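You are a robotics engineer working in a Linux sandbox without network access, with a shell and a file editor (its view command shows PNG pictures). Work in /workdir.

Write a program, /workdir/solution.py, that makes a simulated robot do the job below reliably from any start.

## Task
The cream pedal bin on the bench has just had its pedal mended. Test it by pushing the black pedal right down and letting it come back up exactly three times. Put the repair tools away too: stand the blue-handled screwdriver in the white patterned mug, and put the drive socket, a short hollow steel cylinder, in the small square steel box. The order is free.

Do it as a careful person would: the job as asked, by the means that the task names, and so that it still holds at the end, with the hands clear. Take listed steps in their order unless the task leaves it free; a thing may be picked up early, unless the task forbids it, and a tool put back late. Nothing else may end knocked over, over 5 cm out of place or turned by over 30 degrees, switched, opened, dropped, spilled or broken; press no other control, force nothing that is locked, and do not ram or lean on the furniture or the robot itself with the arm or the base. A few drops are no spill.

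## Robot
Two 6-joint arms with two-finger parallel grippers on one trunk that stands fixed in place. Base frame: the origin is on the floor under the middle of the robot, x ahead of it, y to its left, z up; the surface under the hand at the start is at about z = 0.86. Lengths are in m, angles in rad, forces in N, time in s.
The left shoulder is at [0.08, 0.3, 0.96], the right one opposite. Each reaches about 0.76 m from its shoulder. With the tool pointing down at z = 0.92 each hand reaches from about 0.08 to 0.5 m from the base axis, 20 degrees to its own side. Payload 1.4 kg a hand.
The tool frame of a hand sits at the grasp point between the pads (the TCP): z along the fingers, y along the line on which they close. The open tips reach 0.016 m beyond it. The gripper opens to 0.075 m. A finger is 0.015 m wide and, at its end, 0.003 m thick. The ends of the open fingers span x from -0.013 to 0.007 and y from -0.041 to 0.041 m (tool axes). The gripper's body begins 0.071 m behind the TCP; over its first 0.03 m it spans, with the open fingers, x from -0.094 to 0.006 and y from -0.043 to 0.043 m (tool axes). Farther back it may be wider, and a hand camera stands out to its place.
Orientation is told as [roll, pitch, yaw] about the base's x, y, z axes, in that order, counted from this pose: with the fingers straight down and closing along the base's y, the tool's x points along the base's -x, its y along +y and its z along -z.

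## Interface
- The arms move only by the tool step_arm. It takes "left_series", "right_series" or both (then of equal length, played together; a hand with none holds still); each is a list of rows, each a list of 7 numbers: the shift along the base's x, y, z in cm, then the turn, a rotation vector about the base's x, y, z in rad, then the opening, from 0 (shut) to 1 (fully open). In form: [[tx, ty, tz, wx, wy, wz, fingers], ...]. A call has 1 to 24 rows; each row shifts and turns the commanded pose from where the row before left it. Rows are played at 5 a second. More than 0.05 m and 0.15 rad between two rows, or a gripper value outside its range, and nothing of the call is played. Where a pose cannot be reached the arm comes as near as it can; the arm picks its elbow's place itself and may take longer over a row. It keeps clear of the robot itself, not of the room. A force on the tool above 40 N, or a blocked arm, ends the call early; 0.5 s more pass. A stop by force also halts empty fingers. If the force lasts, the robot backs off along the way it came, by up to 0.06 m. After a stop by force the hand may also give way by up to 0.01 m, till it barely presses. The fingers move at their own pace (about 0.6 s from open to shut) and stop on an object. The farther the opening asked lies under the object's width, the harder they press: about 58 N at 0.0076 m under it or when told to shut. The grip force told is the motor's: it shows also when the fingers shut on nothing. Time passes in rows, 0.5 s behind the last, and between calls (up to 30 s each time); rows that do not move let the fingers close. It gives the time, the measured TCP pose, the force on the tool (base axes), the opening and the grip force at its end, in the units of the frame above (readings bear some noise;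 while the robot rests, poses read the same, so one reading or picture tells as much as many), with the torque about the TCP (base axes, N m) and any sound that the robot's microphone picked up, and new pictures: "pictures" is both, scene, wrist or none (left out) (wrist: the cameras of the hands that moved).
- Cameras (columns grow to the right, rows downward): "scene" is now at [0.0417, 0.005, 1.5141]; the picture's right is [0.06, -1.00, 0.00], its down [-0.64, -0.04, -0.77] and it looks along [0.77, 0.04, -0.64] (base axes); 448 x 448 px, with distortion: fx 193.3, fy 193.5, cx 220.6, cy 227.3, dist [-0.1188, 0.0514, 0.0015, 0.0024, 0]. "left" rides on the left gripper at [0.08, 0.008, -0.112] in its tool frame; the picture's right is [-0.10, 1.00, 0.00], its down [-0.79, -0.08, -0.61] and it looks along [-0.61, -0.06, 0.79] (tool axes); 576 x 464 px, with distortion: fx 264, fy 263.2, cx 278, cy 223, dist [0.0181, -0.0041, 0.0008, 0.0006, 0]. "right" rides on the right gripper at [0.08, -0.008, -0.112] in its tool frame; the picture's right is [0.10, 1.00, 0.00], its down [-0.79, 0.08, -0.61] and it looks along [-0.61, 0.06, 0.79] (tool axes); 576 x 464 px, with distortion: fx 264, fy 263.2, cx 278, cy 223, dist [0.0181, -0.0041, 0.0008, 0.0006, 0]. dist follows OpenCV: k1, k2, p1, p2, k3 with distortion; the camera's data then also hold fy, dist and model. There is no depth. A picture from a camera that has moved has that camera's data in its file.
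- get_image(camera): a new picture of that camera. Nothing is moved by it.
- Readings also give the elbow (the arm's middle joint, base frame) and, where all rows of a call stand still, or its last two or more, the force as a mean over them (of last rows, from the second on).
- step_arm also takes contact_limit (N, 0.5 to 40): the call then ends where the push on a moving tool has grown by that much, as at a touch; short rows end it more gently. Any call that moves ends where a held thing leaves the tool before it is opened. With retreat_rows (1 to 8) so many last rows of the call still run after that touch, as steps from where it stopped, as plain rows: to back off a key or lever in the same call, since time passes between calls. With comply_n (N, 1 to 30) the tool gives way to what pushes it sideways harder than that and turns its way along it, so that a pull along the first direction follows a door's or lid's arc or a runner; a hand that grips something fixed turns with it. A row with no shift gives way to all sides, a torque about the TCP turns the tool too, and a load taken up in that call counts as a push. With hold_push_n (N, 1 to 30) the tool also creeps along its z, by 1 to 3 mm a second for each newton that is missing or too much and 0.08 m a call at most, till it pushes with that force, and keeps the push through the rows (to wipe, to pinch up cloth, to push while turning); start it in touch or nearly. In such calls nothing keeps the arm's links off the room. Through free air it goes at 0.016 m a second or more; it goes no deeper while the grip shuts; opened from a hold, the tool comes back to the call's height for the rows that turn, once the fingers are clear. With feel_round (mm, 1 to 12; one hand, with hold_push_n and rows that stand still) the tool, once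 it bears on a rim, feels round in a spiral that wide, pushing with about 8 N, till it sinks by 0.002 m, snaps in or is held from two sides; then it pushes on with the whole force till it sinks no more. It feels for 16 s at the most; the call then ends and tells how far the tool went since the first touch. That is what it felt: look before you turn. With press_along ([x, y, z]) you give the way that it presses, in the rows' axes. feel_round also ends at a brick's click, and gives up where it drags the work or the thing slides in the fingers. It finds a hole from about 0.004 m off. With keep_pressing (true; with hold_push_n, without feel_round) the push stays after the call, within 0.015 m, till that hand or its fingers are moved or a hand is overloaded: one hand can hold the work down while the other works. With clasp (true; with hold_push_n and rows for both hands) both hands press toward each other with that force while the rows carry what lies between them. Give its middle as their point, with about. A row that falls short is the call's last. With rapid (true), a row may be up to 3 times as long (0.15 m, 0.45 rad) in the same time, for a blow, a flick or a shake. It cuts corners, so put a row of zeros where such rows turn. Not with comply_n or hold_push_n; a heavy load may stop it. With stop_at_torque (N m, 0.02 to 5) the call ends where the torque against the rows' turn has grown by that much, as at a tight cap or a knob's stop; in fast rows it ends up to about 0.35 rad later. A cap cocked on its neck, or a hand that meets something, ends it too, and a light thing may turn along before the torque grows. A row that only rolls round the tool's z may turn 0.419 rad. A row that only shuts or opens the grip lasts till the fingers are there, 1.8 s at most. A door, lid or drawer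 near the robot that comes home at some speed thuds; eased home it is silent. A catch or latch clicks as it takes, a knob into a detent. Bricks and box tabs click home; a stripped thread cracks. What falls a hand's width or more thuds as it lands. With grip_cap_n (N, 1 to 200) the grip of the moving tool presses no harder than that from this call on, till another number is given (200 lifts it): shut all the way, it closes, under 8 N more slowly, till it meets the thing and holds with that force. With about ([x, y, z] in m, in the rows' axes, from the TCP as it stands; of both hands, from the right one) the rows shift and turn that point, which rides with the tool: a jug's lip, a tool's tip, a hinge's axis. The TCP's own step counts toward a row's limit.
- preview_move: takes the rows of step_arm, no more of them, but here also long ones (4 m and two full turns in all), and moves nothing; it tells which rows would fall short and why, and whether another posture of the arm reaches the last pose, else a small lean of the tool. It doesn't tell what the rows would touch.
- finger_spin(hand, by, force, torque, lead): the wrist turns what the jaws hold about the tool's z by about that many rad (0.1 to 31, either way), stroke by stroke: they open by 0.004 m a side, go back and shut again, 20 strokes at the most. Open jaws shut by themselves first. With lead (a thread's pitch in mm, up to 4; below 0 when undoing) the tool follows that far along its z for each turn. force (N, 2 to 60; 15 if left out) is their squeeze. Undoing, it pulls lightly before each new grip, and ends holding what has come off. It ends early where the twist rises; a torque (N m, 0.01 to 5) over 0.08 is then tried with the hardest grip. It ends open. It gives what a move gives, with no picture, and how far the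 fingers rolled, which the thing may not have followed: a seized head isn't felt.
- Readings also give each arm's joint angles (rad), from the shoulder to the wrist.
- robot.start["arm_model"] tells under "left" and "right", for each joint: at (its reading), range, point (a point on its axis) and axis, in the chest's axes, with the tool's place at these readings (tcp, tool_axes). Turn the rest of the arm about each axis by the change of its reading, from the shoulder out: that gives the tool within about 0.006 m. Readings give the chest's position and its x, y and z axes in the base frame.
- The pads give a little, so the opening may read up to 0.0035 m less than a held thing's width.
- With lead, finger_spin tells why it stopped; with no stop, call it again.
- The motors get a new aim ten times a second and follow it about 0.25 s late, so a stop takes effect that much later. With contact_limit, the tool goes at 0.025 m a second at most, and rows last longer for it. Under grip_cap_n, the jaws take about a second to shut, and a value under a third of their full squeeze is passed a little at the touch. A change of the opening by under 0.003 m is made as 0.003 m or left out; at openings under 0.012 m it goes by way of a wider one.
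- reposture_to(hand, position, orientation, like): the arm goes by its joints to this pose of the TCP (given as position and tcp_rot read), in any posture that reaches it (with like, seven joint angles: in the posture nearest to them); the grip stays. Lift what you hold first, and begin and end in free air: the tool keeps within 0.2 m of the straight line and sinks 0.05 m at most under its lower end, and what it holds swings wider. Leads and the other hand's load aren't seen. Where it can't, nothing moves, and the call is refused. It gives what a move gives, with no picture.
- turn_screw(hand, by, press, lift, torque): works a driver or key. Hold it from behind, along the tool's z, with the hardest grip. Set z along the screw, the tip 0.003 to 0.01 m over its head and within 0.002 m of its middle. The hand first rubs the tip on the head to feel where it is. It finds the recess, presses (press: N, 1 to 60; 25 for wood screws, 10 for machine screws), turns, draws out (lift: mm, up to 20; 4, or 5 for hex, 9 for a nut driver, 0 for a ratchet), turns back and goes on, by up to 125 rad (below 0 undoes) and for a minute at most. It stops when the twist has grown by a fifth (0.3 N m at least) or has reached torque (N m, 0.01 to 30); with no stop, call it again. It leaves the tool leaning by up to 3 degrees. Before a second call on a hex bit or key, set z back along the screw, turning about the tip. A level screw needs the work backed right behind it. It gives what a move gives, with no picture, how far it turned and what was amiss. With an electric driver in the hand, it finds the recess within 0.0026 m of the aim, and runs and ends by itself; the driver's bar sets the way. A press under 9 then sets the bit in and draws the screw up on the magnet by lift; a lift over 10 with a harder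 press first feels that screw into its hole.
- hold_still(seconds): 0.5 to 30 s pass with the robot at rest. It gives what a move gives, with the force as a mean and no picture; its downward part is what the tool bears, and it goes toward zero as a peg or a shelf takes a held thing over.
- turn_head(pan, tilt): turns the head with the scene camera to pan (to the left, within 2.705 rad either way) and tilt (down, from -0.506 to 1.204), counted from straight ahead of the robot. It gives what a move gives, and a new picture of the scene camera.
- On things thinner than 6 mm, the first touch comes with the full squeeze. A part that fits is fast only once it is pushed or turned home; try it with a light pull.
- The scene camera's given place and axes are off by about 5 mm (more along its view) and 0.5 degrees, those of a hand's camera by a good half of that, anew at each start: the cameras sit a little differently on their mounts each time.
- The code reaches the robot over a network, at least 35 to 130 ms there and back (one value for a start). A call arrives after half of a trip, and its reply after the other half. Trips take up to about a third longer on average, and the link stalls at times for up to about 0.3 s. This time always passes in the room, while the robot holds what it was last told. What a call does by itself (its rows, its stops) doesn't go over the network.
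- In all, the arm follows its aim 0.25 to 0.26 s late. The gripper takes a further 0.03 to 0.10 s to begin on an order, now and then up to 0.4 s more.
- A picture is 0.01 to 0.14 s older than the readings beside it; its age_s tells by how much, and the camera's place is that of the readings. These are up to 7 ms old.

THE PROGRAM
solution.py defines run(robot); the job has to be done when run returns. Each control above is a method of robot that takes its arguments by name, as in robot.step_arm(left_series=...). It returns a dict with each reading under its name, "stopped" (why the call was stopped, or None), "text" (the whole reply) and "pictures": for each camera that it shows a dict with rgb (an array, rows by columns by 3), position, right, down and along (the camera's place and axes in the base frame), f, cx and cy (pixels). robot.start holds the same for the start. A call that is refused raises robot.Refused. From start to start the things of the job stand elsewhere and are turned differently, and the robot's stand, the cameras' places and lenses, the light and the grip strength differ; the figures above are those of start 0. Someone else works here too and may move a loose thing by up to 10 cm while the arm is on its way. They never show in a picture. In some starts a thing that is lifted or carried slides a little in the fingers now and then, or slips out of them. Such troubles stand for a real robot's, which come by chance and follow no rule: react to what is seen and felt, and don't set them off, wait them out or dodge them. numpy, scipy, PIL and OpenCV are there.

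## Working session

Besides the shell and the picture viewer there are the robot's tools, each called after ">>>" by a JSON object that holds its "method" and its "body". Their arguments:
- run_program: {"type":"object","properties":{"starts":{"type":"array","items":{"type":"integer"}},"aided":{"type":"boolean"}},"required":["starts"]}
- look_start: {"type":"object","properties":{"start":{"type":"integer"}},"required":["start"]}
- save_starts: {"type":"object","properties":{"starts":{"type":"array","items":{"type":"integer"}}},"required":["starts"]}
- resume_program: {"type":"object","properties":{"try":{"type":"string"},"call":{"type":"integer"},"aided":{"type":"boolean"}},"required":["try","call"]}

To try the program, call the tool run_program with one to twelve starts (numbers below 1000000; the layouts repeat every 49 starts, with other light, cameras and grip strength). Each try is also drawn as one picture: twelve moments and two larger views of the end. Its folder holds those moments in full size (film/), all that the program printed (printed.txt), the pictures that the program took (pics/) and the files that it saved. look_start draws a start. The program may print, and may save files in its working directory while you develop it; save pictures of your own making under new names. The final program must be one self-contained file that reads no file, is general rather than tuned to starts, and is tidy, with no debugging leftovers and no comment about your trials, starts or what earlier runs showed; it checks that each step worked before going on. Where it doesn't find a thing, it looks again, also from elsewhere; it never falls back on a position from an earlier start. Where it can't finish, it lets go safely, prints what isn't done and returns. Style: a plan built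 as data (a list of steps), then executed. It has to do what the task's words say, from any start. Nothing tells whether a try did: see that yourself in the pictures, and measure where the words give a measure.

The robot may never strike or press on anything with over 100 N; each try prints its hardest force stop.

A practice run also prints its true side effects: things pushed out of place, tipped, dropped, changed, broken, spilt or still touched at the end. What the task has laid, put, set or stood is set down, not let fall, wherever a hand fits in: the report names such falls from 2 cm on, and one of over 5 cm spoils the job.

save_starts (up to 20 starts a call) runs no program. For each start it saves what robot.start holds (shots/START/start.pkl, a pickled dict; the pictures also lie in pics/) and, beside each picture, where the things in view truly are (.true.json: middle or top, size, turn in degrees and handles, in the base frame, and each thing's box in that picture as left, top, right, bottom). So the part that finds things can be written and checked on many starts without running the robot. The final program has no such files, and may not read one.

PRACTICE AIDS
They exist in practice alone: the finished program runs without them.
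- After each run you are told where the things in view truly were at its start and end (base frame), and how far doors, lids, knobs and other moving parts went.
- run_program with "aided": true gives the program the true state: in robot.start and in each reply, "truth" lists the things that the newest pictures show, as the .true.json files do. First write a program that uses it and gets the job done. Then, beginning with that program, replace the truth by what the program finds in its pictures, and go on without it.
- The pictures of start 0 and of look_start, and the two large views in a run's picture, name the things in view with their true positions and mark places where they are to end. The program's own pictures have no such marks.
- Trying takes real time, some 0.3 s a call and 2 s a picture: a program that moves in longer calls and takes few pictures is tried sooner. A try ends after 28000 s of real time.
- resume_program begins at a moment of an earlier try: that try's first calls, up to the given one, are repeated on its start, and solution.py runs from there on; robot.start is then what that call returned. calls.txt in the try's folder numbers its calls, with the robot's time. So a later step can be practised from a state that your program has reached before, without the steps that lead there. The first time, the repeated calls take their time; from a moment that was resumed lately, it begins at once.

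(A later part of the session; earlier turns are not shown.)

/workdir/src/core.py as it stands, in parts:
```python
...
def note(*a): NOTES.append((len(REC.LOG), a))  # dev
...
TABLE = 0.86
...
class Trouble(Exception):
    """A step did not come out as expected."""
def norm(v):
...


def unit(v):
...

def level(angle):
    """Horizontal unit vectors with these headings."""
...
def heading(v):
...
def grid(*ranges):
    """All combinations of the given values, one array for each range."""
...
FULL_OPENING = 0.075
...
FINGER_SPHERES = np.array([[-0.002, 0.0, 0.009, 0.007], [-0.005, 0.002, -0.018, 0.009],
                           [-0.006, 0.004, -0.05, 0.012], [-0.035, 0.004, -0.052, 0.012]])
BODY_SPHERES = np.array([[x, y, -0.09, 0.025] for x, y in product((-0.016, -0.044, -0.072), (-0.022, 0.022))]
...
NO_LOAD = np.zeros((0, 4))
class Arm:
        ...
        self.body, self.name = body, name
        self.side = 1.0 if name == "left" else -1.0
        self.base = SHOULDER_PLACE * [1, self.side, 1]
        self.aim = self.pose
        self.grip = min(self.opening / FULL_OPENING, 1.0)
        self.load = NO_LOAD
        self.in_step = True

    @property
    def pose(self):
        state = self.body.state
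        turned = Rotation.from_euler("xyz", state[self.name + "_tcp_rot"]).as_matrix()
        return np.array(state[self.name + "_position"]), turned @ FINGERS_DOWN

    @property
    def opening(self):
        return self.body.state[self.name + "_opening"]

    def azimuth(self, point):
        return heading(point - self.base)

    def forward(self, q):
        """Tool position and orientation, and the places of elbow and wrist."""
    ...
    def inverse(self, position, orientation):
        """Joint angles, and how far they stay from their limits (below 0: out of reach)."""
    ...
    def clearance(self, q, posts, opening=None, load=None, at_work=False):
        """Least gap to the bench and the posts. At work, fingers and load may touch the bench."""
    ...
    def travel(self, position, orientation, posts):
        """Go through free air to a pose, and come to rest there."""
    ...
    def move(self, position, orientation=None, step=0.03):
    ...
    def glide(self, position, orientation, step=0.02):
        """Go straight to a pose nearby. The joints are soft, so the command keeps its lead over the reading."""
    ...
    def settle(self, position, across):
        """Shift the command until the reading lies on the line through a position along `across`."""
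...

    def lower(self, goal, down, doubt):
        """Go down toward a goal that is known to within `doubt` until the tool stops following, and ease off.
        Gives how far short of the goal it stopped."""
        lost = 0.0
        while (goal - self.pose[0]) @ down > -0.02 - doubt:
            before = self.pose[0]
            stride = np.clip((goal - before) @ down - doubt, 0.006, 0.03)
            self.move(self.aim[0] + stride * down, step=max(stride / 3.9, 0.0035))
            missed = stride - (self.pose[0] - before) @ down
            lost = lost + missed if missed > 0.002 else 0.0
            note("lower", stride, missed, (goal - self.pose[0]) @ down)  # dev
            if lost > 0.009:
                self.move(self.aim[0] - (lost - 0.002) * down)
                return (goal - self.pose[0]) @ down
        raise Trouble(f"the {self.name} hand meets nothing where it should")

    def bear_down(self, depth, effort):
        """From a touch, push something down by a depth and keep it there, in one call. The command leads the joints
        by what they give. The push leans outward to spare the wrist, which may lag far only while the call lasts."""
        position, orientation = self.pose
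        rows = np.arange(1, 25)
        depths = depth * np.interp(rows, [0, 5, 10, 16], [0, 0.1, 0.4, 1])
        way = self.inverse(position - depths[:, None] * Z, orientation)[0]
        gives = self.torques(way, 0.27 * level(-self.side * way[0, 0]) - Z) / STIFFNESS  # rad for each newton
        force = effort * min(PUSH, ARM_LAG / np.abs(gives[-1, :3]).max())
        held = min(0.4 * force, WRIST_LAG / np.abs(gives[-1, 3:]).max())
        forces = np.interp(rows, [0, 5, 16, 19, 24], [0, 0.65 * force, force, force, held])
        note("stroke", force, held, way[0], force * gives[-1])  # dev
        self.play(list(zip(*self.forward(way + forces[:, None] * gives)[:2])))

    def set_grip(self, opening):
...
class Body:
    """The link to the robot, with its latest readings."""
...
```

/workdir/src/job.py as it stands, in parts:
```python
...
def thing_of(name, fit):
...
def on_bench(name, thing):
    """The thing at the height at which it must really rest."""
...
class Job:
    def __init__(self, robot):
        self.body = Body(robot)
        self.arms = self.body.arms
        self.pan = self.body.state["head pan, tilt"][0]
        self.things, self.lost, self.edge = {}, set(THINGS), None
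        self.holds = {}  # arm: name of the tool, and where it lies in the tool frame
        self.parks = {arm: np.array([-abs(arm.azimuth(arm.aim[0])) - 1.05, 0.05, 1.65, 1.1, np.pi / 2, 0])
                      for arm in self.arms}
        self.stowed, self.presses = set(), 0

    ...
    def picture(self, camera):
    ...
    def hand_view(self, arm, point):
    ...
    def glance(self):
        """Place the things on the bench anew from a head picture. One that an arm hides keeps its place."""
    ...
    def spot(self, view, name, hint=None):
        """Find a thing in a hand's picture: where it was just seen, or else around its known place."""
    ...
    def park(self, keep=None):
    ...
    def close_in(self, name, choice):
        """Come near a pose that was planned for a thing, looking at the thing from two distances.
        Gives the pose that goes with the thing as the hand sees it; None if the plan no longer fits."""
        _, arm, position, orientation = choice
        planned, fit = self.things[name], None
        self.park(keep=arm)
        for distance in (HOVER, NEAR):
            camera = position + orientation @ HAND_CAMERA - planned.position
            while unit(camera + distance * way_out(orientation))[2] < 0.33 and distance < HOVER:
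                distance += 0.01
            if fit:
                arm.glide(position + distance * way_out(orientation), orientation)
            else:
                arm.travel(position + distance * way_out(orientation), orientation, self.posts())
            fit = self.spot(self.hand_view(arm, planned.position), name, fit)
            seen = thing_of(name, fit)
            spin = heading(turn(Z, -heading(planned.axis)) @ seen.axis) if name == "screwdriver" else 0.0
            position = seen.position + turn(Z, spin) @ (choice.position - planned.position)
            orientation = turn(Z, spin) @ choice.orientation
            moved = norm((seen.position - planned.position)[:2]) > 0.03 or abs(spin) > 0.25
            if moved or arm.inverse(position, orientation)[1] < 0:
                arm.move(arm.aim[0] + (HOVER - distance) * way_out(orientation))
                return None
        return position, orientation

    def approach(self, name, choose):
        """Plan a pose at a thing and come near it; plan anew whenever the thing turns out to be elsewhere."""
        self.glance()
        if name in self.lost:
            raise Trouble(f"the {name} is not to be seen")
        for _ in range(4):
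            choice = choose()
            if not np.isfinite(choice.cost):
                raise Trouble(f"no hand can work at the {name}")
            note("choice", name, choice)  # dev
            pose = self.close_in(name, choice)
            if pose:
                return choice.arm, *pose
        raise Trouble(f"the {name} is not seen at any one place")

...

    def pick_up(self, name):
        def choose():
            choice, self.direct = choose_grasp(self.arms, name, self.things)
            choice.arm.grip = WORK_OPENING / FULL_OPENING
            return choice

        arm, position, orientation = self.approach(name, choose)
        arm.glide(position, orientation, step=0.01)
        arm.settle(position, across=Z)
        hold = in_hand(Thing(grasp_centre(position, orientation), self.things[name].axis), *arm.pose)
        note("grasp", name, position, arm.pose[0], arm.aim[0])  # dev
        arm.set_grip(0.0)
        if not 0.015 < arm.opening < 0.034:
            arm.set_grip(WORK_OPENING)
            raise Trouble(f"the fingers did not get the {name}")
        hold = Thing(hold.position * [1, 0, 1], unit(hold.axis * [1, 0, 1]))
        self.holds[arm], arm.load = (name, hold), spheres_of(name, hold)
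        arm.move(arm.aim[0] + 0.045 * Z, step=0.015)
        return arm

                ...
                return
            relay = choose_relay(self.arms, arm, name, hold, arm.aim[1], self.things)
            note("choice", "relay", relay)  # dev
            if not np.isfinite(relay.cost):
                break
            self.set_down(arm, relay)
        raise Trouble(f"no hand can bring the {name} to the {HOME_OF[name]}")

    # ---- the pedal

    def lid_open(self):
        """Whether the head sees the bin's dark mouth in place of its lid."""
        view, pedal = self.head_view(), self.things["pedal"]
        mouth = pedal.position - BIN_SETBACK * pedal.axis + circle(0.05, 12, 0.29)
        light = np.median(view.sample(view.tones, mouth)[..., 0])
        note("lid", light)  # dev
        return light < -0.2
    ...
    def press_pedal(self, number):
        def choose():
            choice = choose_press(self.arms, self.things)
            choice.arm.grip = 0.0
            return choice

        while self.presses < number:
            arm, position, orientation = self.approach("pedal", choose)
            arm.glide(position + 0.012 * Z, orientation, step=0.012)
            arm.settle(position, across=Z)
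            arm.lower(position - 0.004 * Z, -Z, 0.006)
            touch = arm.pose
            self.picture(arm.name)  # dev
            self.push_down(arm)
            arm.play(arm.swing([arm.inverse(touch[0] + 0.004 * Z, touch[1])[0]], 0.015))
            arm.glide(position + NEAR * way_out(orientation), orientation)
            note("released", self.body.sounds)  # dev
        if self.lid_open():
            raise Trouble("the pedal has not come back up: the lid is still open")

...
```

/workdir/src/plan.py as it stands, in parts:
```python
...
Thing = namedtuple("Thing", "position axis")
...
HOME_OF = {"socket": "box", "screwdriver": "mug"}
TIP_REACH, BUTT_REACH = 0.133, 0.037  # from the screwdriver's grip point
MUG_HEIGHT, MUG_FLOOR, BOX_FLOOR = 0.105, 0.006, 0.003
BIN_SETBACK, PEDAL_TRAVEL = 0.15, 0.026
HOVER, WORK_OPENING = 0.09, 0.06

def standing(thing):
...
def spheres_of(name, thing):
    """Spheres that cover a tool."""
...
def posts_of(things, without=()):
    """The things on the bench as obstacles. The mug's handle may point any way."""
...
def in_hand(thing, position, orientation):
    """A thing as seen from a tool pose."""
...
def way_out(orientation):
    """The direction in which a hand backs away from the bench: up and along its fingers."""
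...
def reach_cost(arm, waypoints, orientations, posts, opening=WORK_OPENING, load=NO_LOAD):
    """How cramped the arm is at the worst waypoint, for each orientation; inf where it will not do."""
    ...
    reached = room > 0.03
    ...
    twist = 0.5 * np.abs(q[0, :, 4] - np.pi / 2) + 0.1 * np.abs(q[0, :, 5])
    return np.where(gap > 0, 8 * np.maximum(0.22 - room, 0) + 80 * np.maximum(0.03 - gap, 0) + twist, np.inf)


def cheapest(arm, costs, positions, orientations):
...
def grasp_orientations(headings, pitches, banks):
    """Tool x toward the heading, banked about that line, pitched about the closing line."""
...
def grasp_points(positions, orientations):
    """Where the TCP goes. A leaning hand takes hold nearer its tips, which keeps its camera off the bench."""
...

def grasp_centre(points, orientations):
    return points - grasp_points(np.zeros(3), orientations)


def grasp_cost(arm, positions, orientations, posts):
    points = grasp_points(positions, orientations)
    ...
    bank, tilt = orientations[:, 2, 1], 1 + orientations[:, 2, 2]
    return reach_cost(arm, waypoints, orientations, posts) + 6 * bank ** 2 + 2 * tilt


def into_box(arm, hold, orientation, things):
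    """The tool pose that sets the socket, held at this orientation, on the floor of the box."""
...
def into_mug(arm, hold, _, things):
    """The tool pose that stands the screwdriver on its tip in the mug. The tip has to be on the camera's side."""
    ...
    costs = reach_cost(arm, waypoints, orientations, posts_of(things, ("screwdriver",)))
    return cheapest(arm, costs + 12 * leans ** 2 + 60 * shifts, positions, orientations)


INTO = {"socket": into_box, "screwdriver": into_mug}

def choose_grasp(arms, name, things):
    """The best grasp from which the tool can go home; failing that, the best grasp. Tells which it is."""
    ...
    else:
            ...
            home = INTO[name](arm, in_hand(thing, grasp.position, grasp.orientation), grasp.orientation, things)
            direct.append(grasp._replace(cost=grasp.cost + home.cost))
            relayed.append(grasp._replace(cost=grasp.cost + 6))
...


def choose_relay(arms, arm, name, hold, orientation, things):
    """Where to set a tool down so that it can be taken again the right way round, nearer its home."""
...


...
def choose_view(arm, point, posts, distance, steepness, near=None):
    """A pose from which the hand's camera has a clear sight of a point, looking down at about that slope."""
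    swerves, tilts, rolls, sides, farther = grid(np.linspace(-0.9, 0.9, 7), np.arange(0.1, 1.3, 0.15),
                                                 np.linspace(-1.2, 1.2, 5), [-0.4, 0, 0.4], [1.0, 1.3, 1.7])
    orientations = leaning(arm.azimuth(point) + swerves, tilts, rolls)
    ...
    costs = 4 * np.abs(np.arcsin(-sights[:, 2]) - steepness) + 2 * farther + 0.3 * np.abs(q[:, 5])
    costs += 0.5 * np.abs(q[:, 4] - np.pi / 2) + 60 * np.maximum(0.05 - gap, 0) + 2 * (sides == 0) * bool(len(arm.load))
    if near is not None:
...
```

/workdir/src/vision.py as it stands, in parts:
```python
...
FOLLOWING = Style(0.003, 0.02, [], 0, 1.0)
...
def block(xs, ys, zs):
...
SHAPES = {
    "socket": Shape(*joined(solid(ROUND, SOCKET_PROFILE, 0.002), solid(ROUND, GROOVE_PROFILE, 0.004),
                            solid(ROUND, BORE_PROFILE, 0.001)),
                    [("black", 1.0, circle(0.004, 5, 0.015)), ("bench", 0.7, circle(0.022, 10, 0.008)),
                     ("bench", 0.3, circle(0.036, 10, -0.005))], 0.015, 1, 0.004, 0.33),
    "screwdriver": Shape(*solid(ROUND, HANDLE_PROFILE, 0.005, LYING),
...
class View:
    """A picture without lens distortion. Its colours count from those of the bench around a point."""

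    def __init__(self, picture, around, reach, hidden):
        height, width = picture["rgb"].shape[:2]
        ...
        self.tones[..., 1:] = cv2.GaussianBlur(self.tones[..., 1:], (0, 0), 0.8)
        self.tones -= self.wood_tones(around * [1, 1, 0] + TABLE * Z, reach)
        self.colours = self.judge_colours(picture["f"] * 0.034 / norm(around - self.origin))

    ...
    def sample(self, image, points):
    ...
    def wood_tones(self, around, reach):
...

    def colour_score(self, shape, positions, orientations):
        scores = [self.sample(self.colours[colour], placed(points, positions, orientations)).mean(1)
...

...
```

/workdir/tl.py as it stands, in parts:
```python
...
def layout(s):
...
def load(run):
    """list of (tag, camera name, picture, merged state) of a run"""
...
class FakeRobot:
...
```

View /workdir/viz/a.png

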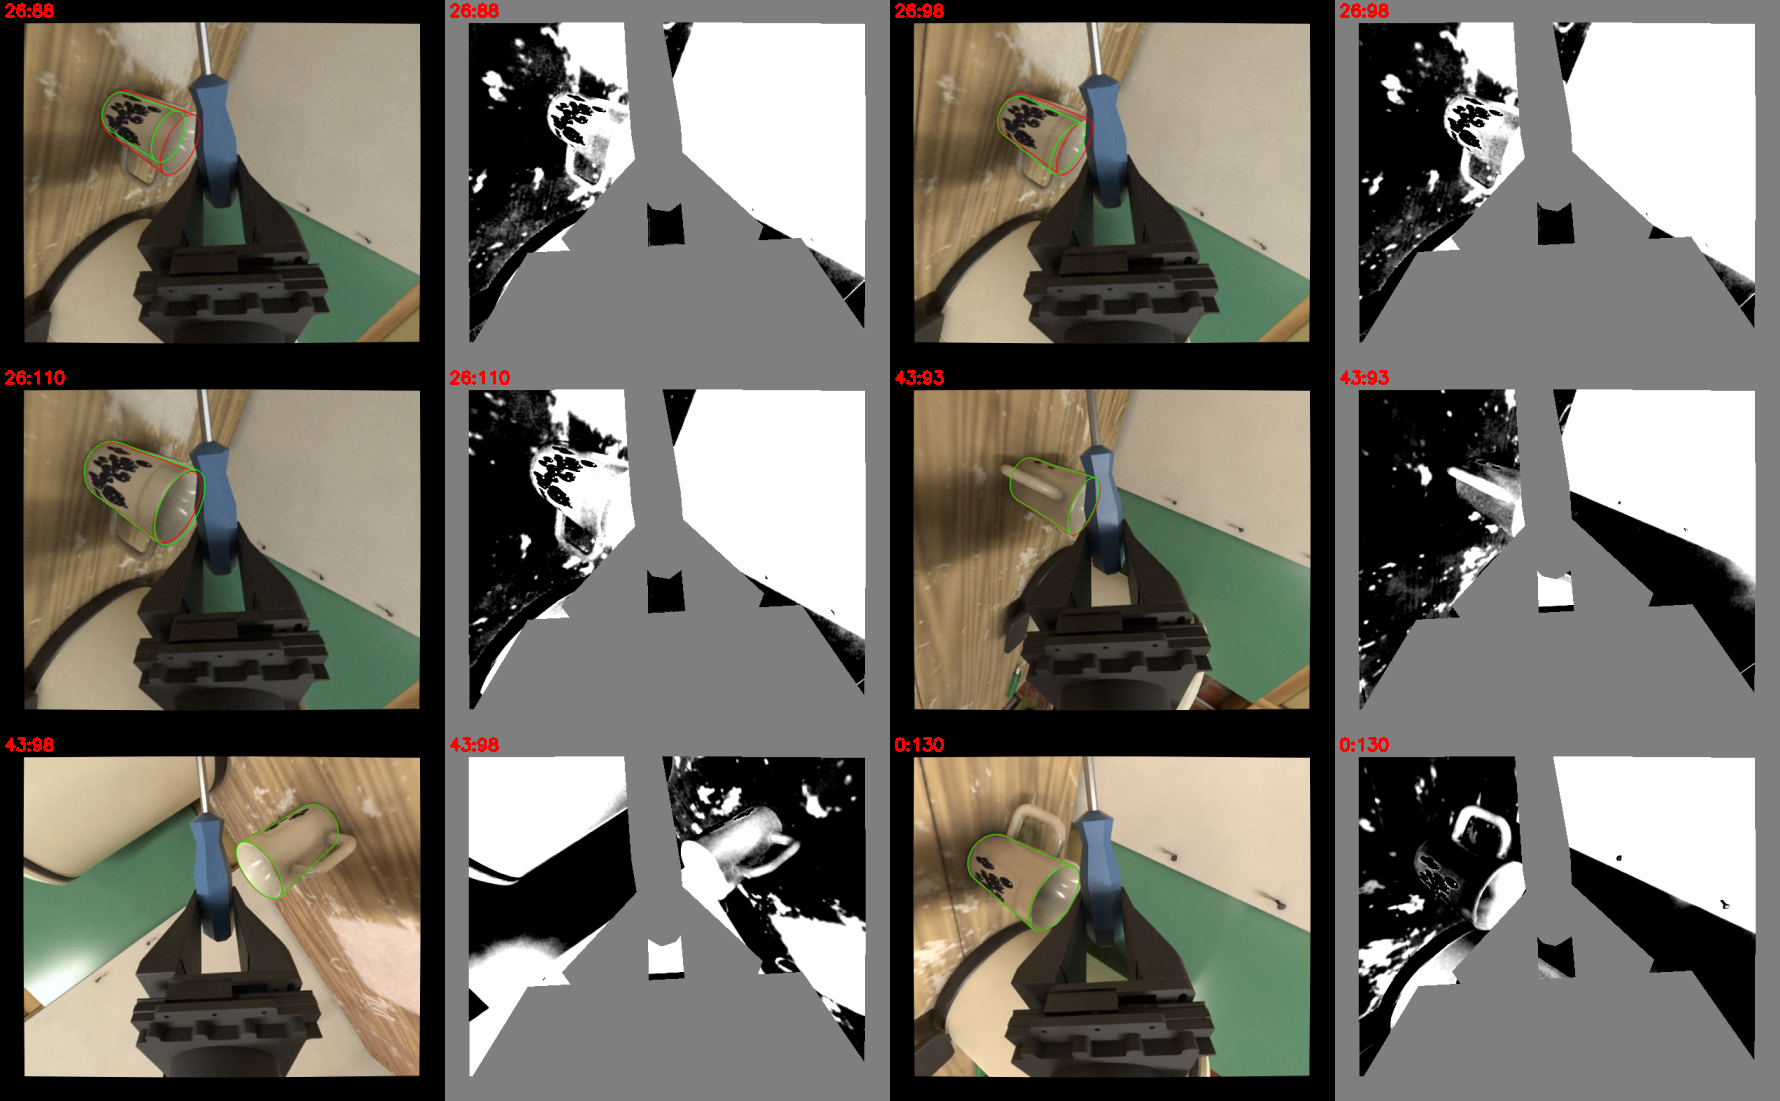

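```bash
cd /workdir && cat /tmp/feas.py && python - <<'E'
p='src/core.py';s=open(p).read()
s=s.replace('''[-0.006, 0.004, -0.05, 0.012], [-0.035, 0.004, -0.052, 0.012]])''','''[-0.006, 0.008, -0.04, 0.012], [-0.03, 0.008, -0.045, 0.012],
                           [-0.005, 0.02, -0.06, 0.013], [-0.045, 0.02, -0.06, 0.013]])''')
a=s.index('    def lower(self');b=s.index('    def bear_down')
s=s[:a]+'''    def lower(self, goal, down, early, late):
        """Go down until the tool stops following, and ease off. It may meet something from `early` before
        the goal on, and goes no farther than `late` beyond it. Gives whether it has met something."""
        lost = 0.0
        while (left := (goal - self.pose[0]) @ down) > -late:
            stride = 0.006 if lost else np.clip(left - 0.6 * early, 0.006, 0.03)
            self.move(self.aim[0] + stride * down, step=max(stride / 3.9, 0.0035))
            missed = stride - left + (goal - self.pose[0]) @ down
            stuck, lost = lost > 0, lost + missed if missed > 0.4 * stride else 0.0
            note("lower", stride, missed, (goal - self.pose[0]) @ down)  # dev
            if stuck and lost > 0.009:
                self.move(self.aim[0] - (lost - 0.003) * down)
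                if left > early:
                    raise Trouble(f"the {self.name} hand is stopped {left:.3f} m too high")
                return True
        return False

'''+s[b:]
open(p,'w').write(s)
p='src/plan.py';s=open(p).read()
s=s.replace("HOVER, WORK_OPENING = 0.09, 0.06","HOVER, WORK_OPENING = 0.09, 0.05")
s=s.replace("posts) + 6 * bank ** 2 + 2 * tilt","posts) + 15 * bank ** 2 + 2 * tilt")
s=s.replace("            direct.append(grasp._replace(cost=grasp.cost + home.cost))","            direct.append(grasp._replace(cost=grasp.cost + home.cost + 40 * grasp.orientation[2, 1] ** 2))")
s=s.replace("np.linspace(-1.2, 1.2, 5), [-0.4, 0, 0.4], [1.0, 1.3, 1.7])","np.linspace(-1.2, 1.2, 5), [-0.6, 0, 0.6], [1.0, 1.3, 1.7])")
s=s.replace("+ 2 * (sides == 0) * bool(len(arm.load))","+ (9 if len(arm.load) else -1) * (sides == 0)")
open(p,'w').write(s)
E
export OMP_NUM_THREADS=1 OPENBLAS_NUM_THREADS=1; time python /tmp/feas.py
```

```text
import sys;sys.path.insert(0,'/workdir')
from tl import *
st=pickle.load(open('shots/0/start.pkl','rb'));b=Body(FakeRobot(st))
for s in range(49):
    T=layout(s);c=choose_press(b.arms,T);a=c.arm;q,room=a.inverse(c.position,c.orientation)
    o=f'{s} P{c.cost:.1f} t{np.arccos(-c.orientation[2,2]):.2f} r{room:.2f}'
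    for n in ('socket','screwdriver'):
        try: c,d=choose_grasp(b.arms,n,T);o+=f' {n[1]}{c.cost:.1f}{"" if d else "R"}'
        except Trouble as e: o+=f' {n} FAIL'
    print(o,end=' | ' if s%4<3 else '\n')
0 P4.6 t0.70 r0.42 o0.2 c6.2R | 1 P4.8 t0.70 r0.32 o0.4 c1.3 | 2 P4.9 t0.82 r0.36 o3.0 c1.8 | 3 P4.4 t0.62 r0.49 o0.8 c1.8
4 P4.5 t0.66 r0.46 o0.2 c6.2R | 5 P4.4 t0.54 r0.55 o2.6 c6.1R | 6 P4.3 t0.58 r0.49 o0.2 c7.0 | 7 P5.1 t0.86 r0.28 o0.3 c9.1R
8 P4.6 t0.66 r0.39 o0.3 c6.3R | 9 P4.5 t0.66 r0.46 o0.1 c1.3 | 10 P4.9 t0.58 r0.43 o0.9 c3.4 | 11 P4.6 t0.70 r0.42 o0.0 c6.1R
12 P4.1 t0.54 r0.50 o0.6 c2.4 | 13 P4.4 t0.62 r0.48 o0.7 c5.1 | 14 P4.1 t0.54 r0.52 o0.1 c3.0 | 15 P5.0 t0.66 r0.40 o0.4 c6.4R
16 P4.8 t0.78 r0.38 o1.6 c5.2 | 17 P4.5 t0.66 r0.42 o0.4 c4.8 | 18 P5.1 t0.86 r0.29 o0.2 c4.6 | 19 P6.7 t1.06 r0.24 o4.9 c6.9R
20 P4.6 t0.70 r0.41 o0.2 c1.7 | 21 P4.5 t0.66 r0.41 o0.2 c1.1 | 22 P3.8 t0.42 r0.57 o0.1 c1.3 | 23 P4.2 t0.54 r0.48 o0.0 c1.7
24 P4.7 t0.74 r0.39 o0.4 c1.2 | 25 P5.7 t0.86 r0.25 o2.1 c1.2 | 26 P3.2 t0.46 r0.86 o0.1 c0.7 | 27 P3.5 t0.38 r0.77 o0.1 c6.1R
28 P4.8 t0.74 r0.35 o1.2 c3.7 | 29 P5.3 t0.98 r0.27 o0.5 c0.8 | 30 P4.1 t0.54 r0.57 o-0.0 c1.8 | 31 P5.5 t0.58 r0.43 o0.8 c6.1R
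32 P4.6 t0.70 r0.37 o0.1 c3.4 | 33 P3.6 t0.42 r0.71 o0.4 c1.9 | 34 P3.7 t0.46 r0.55 o0.1 c0.9 | 35 P5.2 t0.90 r0.29 o0.6 c2.6
36 P5.1 t0.86 r0.30 o0.3 c2.3 | 37 P5.0 t0.74 r0.27 o0.4 c3.0 | 38 P4.5 t0.66 r0.38 o-0.0 c1.3 | 39 P5.2 t0.74 r0.31 o0.5 c1.4
40 P5.2 t0.74 r0.33 o0.3 c1.9 | 41 P5.8 t0.94 r0.22 o0.6 c6.1 | 42 P4.5 t0.66 r0.48 o0.1 c1.2 | 43 P6.9 t1.10 r0.28 o2.0 c2.0
44 P3.2 t0.46 r0.91 o0.1 c0.7 | 45 P4.6 t0.70 r0.40 o0.2 c1.3 | 46 P4.6 t0.82 r0.91 o2.1 c2.3 | 47 P4.3 t0.58 r0.49 o0.4 c1.4
48 P4.0 t0.46 r0.52 o0.4 c6.0R | 
real	0m8.254s
user	0m7.873s
sys	0m0.363s
```

```bash
cd /workdir && export OMP_NUM_THREADS=1 OPENBLAS_NUM_THREADS=1; cat > /tmp/feas2.py <<'E'
import sys;sys.path.insert(0,'/workdir')
from tl import *
st=pickle.load(open('shots/0/start.pkl','rb'));b=Body(FakeRobot(st));n='screwdriver'
for s in range(49):
    T=layout(s);o=f'{s}'
    for k in range(4):
        c,d=choose_grasp(b.arms,n,T);a=c.arm;q,room=a.inverse(c.position,c.orientation)
        gap=a.clearance(q,posts_of(T,(n,)),WORK_OPENING,at_work=True);hold=in_hand(T[n],c.position,c.orientation)
        o+=f' | {a.name[0]} {c.cost:.1f}{"" if d else "R"} pitch{-c.orientation[2,0]:.2f} bank{c.orientation[2,1]:.2f} gap{gap*1000:.0f} room{room:.2f}'
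        if d:
            g=into_mug(a,hold,None,T);o+=f' mug{g.cost:.1f} lean{np.arccos(-(g.orientation@hold.axis)[2]):.1f}';break
        r=choose_relay(b.arms,a,n,hold,c.orientation,T)
        T[n]=Thing(r.position+r.orientation@hold.position,level(heading(r.orientation@hold.axis)))
    if k or c.cost>2.5: print(o)
E
python /tmp/feas2.py
```

```text
0 | l 6.2R pitch0.30 bank0.00 gap58 room0.61 | l 0.7 pitch-0.15 bank0.00 gap72 room0.39 mug0.5 lean0.0
4 | l 6.2R pitch0.15 bank0.10 gap83 room0.61 | l 0.8 pitch-0.15 bank0.00 gap72 room0.39 mug0.6 lean0.1
5 | l 6.1R pitch0.15 bank0.00 gap57 room0.66 | l 0.7 pitch-0.15 bank0.00 gap68 room0.41 mug0.4 lean0.0
6 | l 7.0 pitch0.43 bank-0.10 gap2 room0.43 mug3.6 lean0.3
7 | l 9.1R pitch-0.14 bank0.30 gap12 room0.33 | l 0.7 pitch-0.15 bank0.00 gap72 room0.26 mug0.4 lean0.0
8 | r 6.3R pitch0.43 bank0.00 gap66 room0.76 | l 5.6 pitch-0.14 bank0.30 gap63 room0.49 mug0.4 lean0.0
10 | l 3.4 pitch-0.15 bank0.20 gap28 room0.52 mug0.5 lean0.0
11 | l 6.1R pitch0.15 bank0.00 gap85 room0.64 | l 0.7 pitch-0.15 bank0.00 gap72 room0.29 mug0.5 lean0.0
13 | l 5.1 pitch-0.15 bank0.20 gap3 room0.61 mug0.4 lean0.0
14 | l 3.0 pitch-0.15 bank0.20 gap66 room0.54 mug0.4 leannan
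15 | l 6.4R pitch0.29 bank-0.10 gap40 room0.57 | l 1.8 pitch-0.43 bank0.10 gap29 room0.42 mug0.6 leannan
16 | l 5.2 pitch0.43 bank0.10 gap20 room0.49 mug3.5 lean0.3
17 | l 4.8 pitch0.29 bank0.20 gap51 room0.50 mug2.3 lean0.1
18 | l 4.6 pitch0.43 bank0.00 gap46 room0.50 mug4.4 lean0.3
19 | l 6.9R pitch0.68 bank0.00 gap30 room0.47 | l 4.2 pitch0.15 bank0.20 gap25 room0.52 mug1.2 lean0.1
27 | r 6.1R pitch0.30 bank0.00 gap83 room0.66 | r 1.3 pitch-0.15 bank0.10 gap69 room0.22 mug0.4 lean0.0
28 | l 3.7 pitch0.30 bank0.00 gap16 room0.54 mug2.4 lean0.2
31 | l 6.1R pitch0.15 bank0.00 gap36 room0.66 | l 0.7 pitch-0.15 bank0.00 gap36 room0.31 mug0.5 lean0.0
32 | l 3.4 pitch-0.15 bank-0.10 gap3 room0.62 mug0.4 lean0.0
35 | l 2.6 pitch-0.43 bank0.10 gap43 room0.38 mug1.2 lean0.2
37 | l 3.0 pitch-0.00 bank-0.20 gap78 room0.61 mug0.7 lean0.0
41 | l 6.1 pitch0.43 bank0.20 gap65 room0.58 mug3.5 lean0.3
48 | l 6.0R pitch0.15 bank0.00 gap85 room0.66 | l 0.8 pitch-0.15 bank0.00 gap72 room0.32 mug0.6 lean0.1/tmp/feas2.py:11: RuntimeWarning: invalid value encountered in arccos
  g=into_mug(a,hold,None,T);o+=f' mug{g.cost:.1f} lean{np.arccos(-(g.orientation@hold.axis)[2]):.1f}';break
```

```bash
cd /workdir && python - <<'E'
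p='src/plan.py';s=open(p).read()
a=s.index('def choose_grasp');b=s.index('def choose_relay')
s=s[:a]+'''def choose_grasp(arms, name, things, detour):
    """The best grasp, and whether the tool can go straight home from it. A grasp that only serves
    to set the tool down elsewhere costs a detour more."""
    thing, posts, choices = things[name], posts_of(things, (name,)), []
    if standing(thing):
        groups = [(np.arange(0, 2 * np.pi, 0.15), pitch, 0.0) for pitch in np.arange(0.0, 1.0, 0.07)]
    else:
        groups = [(heading(thing.axis) + flip, pitch, np.linspace(-0.6, 0.6, 13))
                  for flip, pitch in product((0, np.pi), np.arange(-0.45, 0.95, 0.15))]
    for arm, group, along in product(arms, groups, GRIP_PLACES[name]):
        orientations, centre = grasp_orientations(*grid(*group)), thing.position + along * thing.axis
        grasp = cheapest(arm, grasp_cost(arm, centre, orientations, posts) + 30 * abs(along),
                         grasp_points(centre, orientations), orientations)
        if np.isfinite(grasp.cost):
            home = INTO[name](arm, in_hand(thing, grasp.position, grasp.orientation), grasp.orientation, things)
            choices += [(grasp._replace(cost=grasp.cost + home.cost + 40 * grasp.orientation[2, 1] ** 2), True),
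                        (grasp._replace(cost=grasp.cost + detour), False)]
    if not choices:
        raise Trouble(f"no hand can grasp the {name}")
    return min(choices, key=lambda choice: choice[0].cost)


'''+s[b:]
s=s.replace('TIP_REACH, BUTT_REACH = 0.133, 0.037  # from the screwdriver\'s grip point','TIP_REACH = 0.133  # from the screwdriver\'s grip point\nGRIP_PLACES = {"socket": [0.0], "screwdriver": [-0.012, 0.0, 0.012, 0.043]}')
s=s.replace('''    return np.where(gap > 0, 8 * np.maximum(0.22 - room, 0) + 80 * np.maximum(0.03 - gap, 0) + twist, np.inf)''','''    return np.where(gap > 0, 8 * np.maximum(0.22 - room, 0) + np.interp(gap, [0, 0.012, 0.03], [5, 1.4, 0]) + twist, np.inf)''')
s=s.replace("costs + 12 * leans ** 2","costs + 25 * leans ** 2")
s=s.replace('''def grasp_centre(points, orientations):
    return points - grasp_points(np.zeros(3), orientations)


''','')
open(p,'w').write(s)
E
sed -i 's/choose_grasp(b.arms,n,T)/choose_grasp(b.arms,n,T,4+3*k)/; s/pitch{/along{-hold.position@hold.axis*1000:.0f} pitch{/; s/arccos(-(g.orientation@hold.axis)\[2\])/arccos(min(1,-(g.orientation@hold.axis)[2]))/' /tmp/feas2.py; sed -i 's/choose_grasp(b.arms,n,T)/choose_grasp(b.arms,n,T,4)/' /tmp/feas.py;export OMP_NUM_THREADS=1 OPENBLAS_NUM_THREADS=1; time python /tmp/feas2.py; python /tmp/feas.py | tr '|' '\n' | awk '{printf "%s:%s ",$1,$5}'
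```

```text
0 | l 4.2R along-0 pitch0.30 bank0.00 gap58 room0.61 | l 0.7 along-0 pitch-0.15 bank0.00 gap72 room0.39 mug0.5 lean0.0
4 | l 4.2R along-0 pitch0.15 bank0.10 gap83 room0.61 | l 1.0 along-0 pitch-0.15 bank0.00 gap72 room0.39 mug0.7 lean0.1
5 | l 4.1R along-0 pitch0.15 bank0.00 gap57 room0.66 | l 0.7 along-0 pitch-0.15 bank0.00 gap68 room0.41 mug0.4 lean0.0
6 | r 5.5R along16 pitch0.68 bank0.00 gap25 room0.47 | l 1.1 along-0 pitch-0.30 bank0.00 gap29 room0.32 mug0.5 lean0.0
7 | l 7.0R along0 pitch-0.14 bank0.30 gap12 room0.33 | l 0.7 along-0 pitch-0.15 bank0.00 gap72 room0.26 mug0.4 lean0.0
8 | r 4.3R along-1 pitch0.43 bank0.00 gap66 room0.76 | l 5.6 along-0 pitch-0.14 bank0.30 gap63 room0.49 mug0.4 lean0.0
10 | l 3.4 along-0 pitch-0.15 bank0.20 gap28 room0.52 mug0.4 lean0.0
11 | l 4.1R along-0 pitch0.15 bank0.00 gap85 room0.64 | l 0.7 along-0 pitch-0.15 bank0.00 gap72 room0.29 mug0.4 lean0.0
12 | l 3.1 along0 pitch0.30 bank0.00 gap33 room0.55 mug2.9 lean0.2
13 | l 7.0R along43 pitch-0.29 bank-0.10 gap15 room0.53 | l 4.6 along0 pitch-0.00 bank0.20 gap11 room0.68 mug0.7 lean0.0
14 | l 3.0 along-0 pitch-0.15 bank0.20 gap66 room0.54 mug0.4 lean0.0
15 | l 4.4R along-0 pitch0.29 bank-0.10 gap40 room0.57 | l 1.7 along-12 pitch-0.29 bank0.10 gap29 room0.40 mug0.2 lean0.0
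16 | l 5.1R along4 pitch0.68 bank0.10 gap29 room0.95 | l 4.2 along0 pitch0.15 bank0.20 gap38 room0.49 mug1.3 lean0.1
17 | l 4.3R along1 pitch0.43 bank0.00 gap56 room0.73 | l 1.3 along-0 pitch-0.00 bank0.10 gap81 room0.56 mug0.6 lean0.0
18 | l 4.3R along1 pitch0.43 bank0.00 gap46 room0.50 | l 1.9 along0 pitch0.15 bank0.10 gap42 room0.60 mug1.3 lean0.1
19 | l 4.9R along4 pitch0.68 bank0.00 gap30 room0.47 | l 4.3 along0 pitch0.15 bank0.20 gap25 room0.52 mug1.3 lean0.1
27 | r 4.1R along-0 pitch0.30 bank0.00 gap83 room0.66 | r 1.3 along-0 pitch-0.15 bank0.10 gap69 room0.22 mug0.4 lean0.0
28 | l 4.3 along0 pitch0.30 bank0.00 gap16 room0.54 mug3.0 lean0.2
31 | l 4.1R along-0 pitch0.15 bank0.00 gap36 room0.66 | l 0.7 along-0 pitch-0.15 bank0.00 gap36 room0.31 mug0.5 lean0.0
32 | l 6.0R along12 pitch-0.29 bank0.10 gap16 room0.57 | l 2.4 along-0 pitch-0.15 bank-0.10 gap15 room0.64 mug0.4 lean0.0
35 | l 3.1 along-1 pitch-0.43 bank0.10 gap43 room0.38 mug1.7 lean0.2
37 | l 3.0 along-0 pitch-0.00 bank-0.20 gap78 room0.61 mug0.6 lean0.0
41 | l 4.6R along2 pitch0.56 bank0.00 gap49 room0.55 | l 3.6 along0 pitch0.15 bank0.20 gap79 room0.56 mug1.3 lean0.1
48 | l 4.0R along-0 pitch0.15 bank0.00 gap85 room0.66 | l 0.8 along0 pitch-0.00 bank0.00 gap83 room0.25 mug0.6 lean0.0
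0:o0.2 1:o0.4 2:o3.1 3:o0.8 4:o0.2 5:o2.6 6:o0.2 7:o0.3 8:o0.3 9:o0.1 10:o0.9 11:o0.0 12:o0.6 13:o0.7 14:o0.1 15:o0.4 16:o1.6 17:o0.4 18:o0.2 19:o7.2 20:o0.2 21:o0.2 22:o0.1 23:o0.0 24:o0.4 25:o2.1 26:o0.1 27:o0.1 28:o1.1 29:o0.5 30:o-0.0 31:o0.8 32:o0.1 33:o0.4 34:o0.1 35:o0.6 36:o0.3 37:o0.4 38:o-0.0 39:o0.5 40:o0.3 41:o0.6 42:o0.1 43:o2.0 44:o0.1 45:o0.2 46:o2.0 47:o0.4 48:o0.4 : 
real	0m16.602s
user	0m16.258s
sys	0m0.311s
```

```bash
cd /workdir && python - <<'E'
p='src/vision.py';s=open(p).read()
s=s.replace('''    """A picture without lens distortion. Its colours count from those of the bench around a point."""

    def __init__(self, picture, around, reach, hidden):''','''    """A picture without lens distortion. Its colours count from those of the bench's wood,
    as they are given, or else as they show within reach of a point."""

    def __init__(self, picture, around, reach, hidden, wood=None):''')
s=s.replace('''        self.tones -= self.wood_tones(around * [1, 1, 0] + TABLE * Z, reach)
''','''        self.wood = self.wood_tones(around * [1, 1, 0] + TABLE * Z, reach) if wood is None else wood
        self.tones -= self.wood
''')
s=s.replace('''    def colour_score(self''','''    def share(self, colour, points):
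        """The share of the points that show a colour."""
        return (self.sample(self.colours[colour], points) > 0.1).mean()

    def colour_score(self''')
open(p,'w').write(s)

p='src/job.py';s=open(p).read()
s=s.replace("Gives the pose that goes with the thing as the hand sees it; None if the plan no longer fits.","Gives the thing as the hand sees it and the pose that goes with that; None if the plan no longer fits.")
s=s.replace("        return position, orientation\n\n    def approach","        return seen, position, orientation\n\n    def approach")
s=s.replace('''            pose = self.close_in(name, choice)
            if pose:
                return choice.arm, *pose''','''            found = self.close_in(name, choice)
            if found:
                return choice.arm, *found''')
a=s.index('    def pick_up(self');b=s.index('    # ---- the pedal')
s=s[:a]+'''    def pick_up(self, name, detour):
        """Grasp a tool and lift it. Gives the arm, and whether the tool can go straight home from that grasp."""
        plans = []

        def choose():
            plans.append(choose_grasp(self.arms, name, self.things, detour))
            plans[-1][0].arm.grip = WORK_OPENING / FULL_OPENING
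            return plans[-1][0]

        arm, seen, position, orientation = self.approach(name, choose)
        arm.glide(position + 0.015 * way_out(orientation), orientation, step=0.012)
        arm.settle(position, across=way_out(orientation))
        arm.lower(position, -way_out(orientation), 0.018, 0.0)
        if not standing(seen) and arm.lower(position, -Z, 0.018, 0.025):
            seen = seen._replace(position=np.r_[seen.position[:2], arm.lowest_tip + SHAPES[name].rest])
        hold = in_hand(seen, *arm.pose)
        note("grasp", name, position, arm.pose[0], arm.aim[0], hold)  # dev
        arm.set_grip(0.0)
        if not 0.012 < arm.opening < 0.034:
            arm.set_grip(WORK_OPENING)
            raise Trouble(f"the fingers did not get the {name}")
        self.picture(arm.name)  # dev
        hold = Thing(hold.position * [1, 0, 1], unit(hold.axis * [1, 0, 1]))
        self.holds[arm], arm.load = (name, hold), spheres_of(name, hold)
        arm.move(arm.aim[0] + 0.05 * Z, step=0.015)
        return arm, plans[-1][1]

    def let_go(self, arm, opening):
        del self.holds[arm]
        arm.load = NO_LOAD
        arm.set_grip(opening)

    def set_down(self, arm, orientation):
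        """Set what is held on a free part of the bench, turned as it was when the hand had that orientation."""
        name, hold = self.holds[arm]
        goal = choose_relay(self.arms, arm, name, hold, orientation, self.things)
        note("choice", "relay", goal)  # dev
        if not np.isfinite(goal.cost):
            raise Trouble(f"there is no place to set the {name} down")
        arm.travel(goal.position + 0.04 * Z, goal.orientation, self.posts())
        if not arm.lower(goal.position, -Z, 0.035, 0.035):
            raise Trouble(f"the {name} does not meet the bench")
        position, orientation = arm.pose
        axis = Z if name == "socket" else level(heading(orientation @ hold.axis))
        self.things[name] = on_bench(name, Thing(position + orientation @ hold.position, axis))
        self.let_go(arm, WORK_OPENING)
        arm.move(arm.aim[0] + HOVER * way_out(orientation), step=0.02)

    def put_in_box(self, arm, upright):
        _, hold = self.holds[arm]
        _, _, position, orientation = self.approach("box", lambda: into_box(arm, hold, upright, self.things))
        arm.glide(position + 0.032 * Z, orientation)
        arm.settle(position, across=Z)
        if not arm.lower(position, -Z, 0.014, 0.025):
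            raise Trouble("the socket does not meet the floor of the box")
        self.let_go(arm, 0.037)
        arm.move(arm.aim[0] + 0.035 * Z, step=0.012)
        arm.glide(position + HOVER * way_out(orientation), orientation)
        view = self.hand_view(arm, position)
        box = self.spot(view, "box")
        fits = view.fits("boxed socket", FOLLOWING._replace(levels=[0.0], seeds=3), box.position + 0.018 * Z, 0.028)
        note("boxed", fits[:1])  # dev
        if not fits or fits[0].score < 0.25:
            raise Trouble("the socket is not seen in the box")

    def way_into_mug(self, arm):
        goal = into_mug(arm, self.holds[arm][1], None, self.things)
        if not np.isfinite(goal.cost):
            raise Trouble("the screwdriver cannot be stood in the mug from this grasp")
        return goal

    def sight_mug(self, arm):
        """Look at the mug past the screwdriver until two looks agree. Gives its height, and the last view."""
        self.glance()
        self.park(keep=arm)
        before = None
        for steepness in (0.85, 0.6, 0.85, 0.6, 1.0):
            mug, goal = self.things["mug"], self.way_into_mug(arm)
            lookout = choose_view(arm, mug.position + 0.07 * Z, self.posts(), 0.2, steepness,
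                                  goal._replace(position=goal.position + 0.12 * Z))
            if np.isfinite(lookout.cost):
                arm.travel(lookout.position, lookout.orientation, self.posts())
                view = self.hand_view(arm, mug.position)
                seen = thing_of("mug", self.spot(view, "mug"))
                if before is not None and norm(seen.position - before) < 0.018:
                    self.things["mug"] = on_bench("mug", Thing((seen.position + before) / 2, Z))
                    return (seen.position + before)[2] / 2, view
                before = seen.position
        raise Trouble("the mug is not seen at any one place")

    def stand_in_mug(self, arm, _):
        height, view = self.sight_mug(arm)
        goal, (_, hold) = self.way_into_mug(arm), self.holds[arm]
        note("choice", "mug", goal)  # dev
        position, down = goal.position + (height - TABLE) * Z, goal.orientation @ hold.axis
        arm.travel(position - 0.135 * down, goal.orientation, self.posts())
        arm.glide(position - 0.12 * down, goal.orientation)
        arm.settle(position, across=down)
        self.picture("scene")  # dev
        if not arm.lower(position, down, 0.022, 0.03):
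            raise Trouble("the screwdriver does not meet the floor of the mug")
        mouth = self.things["mug"].position + MUG_HEIGHT * Z
        collar = hold.position + np.linspace(0.045, 0.055, 5)[:, None] * hold.axis + block(0, [-0.004, 0, 0.004], 0)[:, None]
        bare = View(self.picture(arm.name), mouth, 0, [], view.wood).share("blue", arm.pose[0] + collar @ arm.pose[1].T)
        note("bare", bare)  # dev
        if bare > 0.5:
            raise Trouble("the screwdriver has gone down in front of the mug")
        self.let_go(arm, 0.06)
        arm.move(arm.aim[0] - 0.07 * goal.orientation[:, 2] + 0.02 * Z, step=0.015)
        over = mouth + block(np.linspace(-0.05, 0.05, 21), np.linspace(-0.05, 0.05, 21), [0.02, 0.035])
        blue = View(self.picture(arm.name), mouth, 0, [], view.wood).share("blue", over)
        note("blue", blue)  # dev
        if blue < 0.04:
            raise Trouble("the screwdriver is not seen in the mug")

    def put_away(self, name):
        """Bring a tool home. It is set down and taken anew if it cannot get there as it is held."""
        for arm in list(self.holds):
            self.set_down(arm, self.grasps[arm])
        for detour in (4, 7, 10, 20):
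            arm, direct = self.pick_up(name, detour)
            self.grasps[arm] = arm.aim[1]
            if direct and np.isfinite(INTO[name](arm, self.holds[arm][1], arm.aim[1], self.things).cost):
                {"socket": self.put_in_box, "screwdriver": self.stand_in_mug}[name](arm, arm.aim[1])
                self.stowed.add(name)
                return
            self.set_down(arm, arm.aim[1])
        raise Trouble(f"no hand can bring the {name} to the {HOME_OF[name]}")

'''+s[b:]
s=s.replace('''            arm, position, orientation = self.approach("pedal", choose)''','''            arm, _, position, orientation = self.approach("pedal", choose)''')
s=s.replace('''            arm.lower(position - 0.004 * Z, -Z, 0.006)
''','''            if not arm.lower(position - 0.004 * Z, -Z, 0.025, 0.025):
                raise Trouble("the fingers do not meet the pedal")
''')
s=s.replace("        self.stowed, self.presses = set(), 0","        self.stowed, self.presses, self.grasps = set(), 0, {}")
open(p,'w').write(s)
p='src/core.py';s=open(p).read()
s=s.replace('''    def azimuth(self''','''    @property
    def lowest_tip(self):
        position, orientation = self.pose
        return position[2] + min(orientation[2] @ corner for corner in product(
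            (-0.008, 0.006), (-self.opening / 2, self.opening / 2), (0.016,)))

    def azimuth(self''')
open(p,'w').write(s)
E
cat > src/extra.py <<'E'

PLAN=[s for s in PLAN if "pedal" not in s.words and "socket" not in s.words]
E
python build.py dev
```

```text
1218 lines
```

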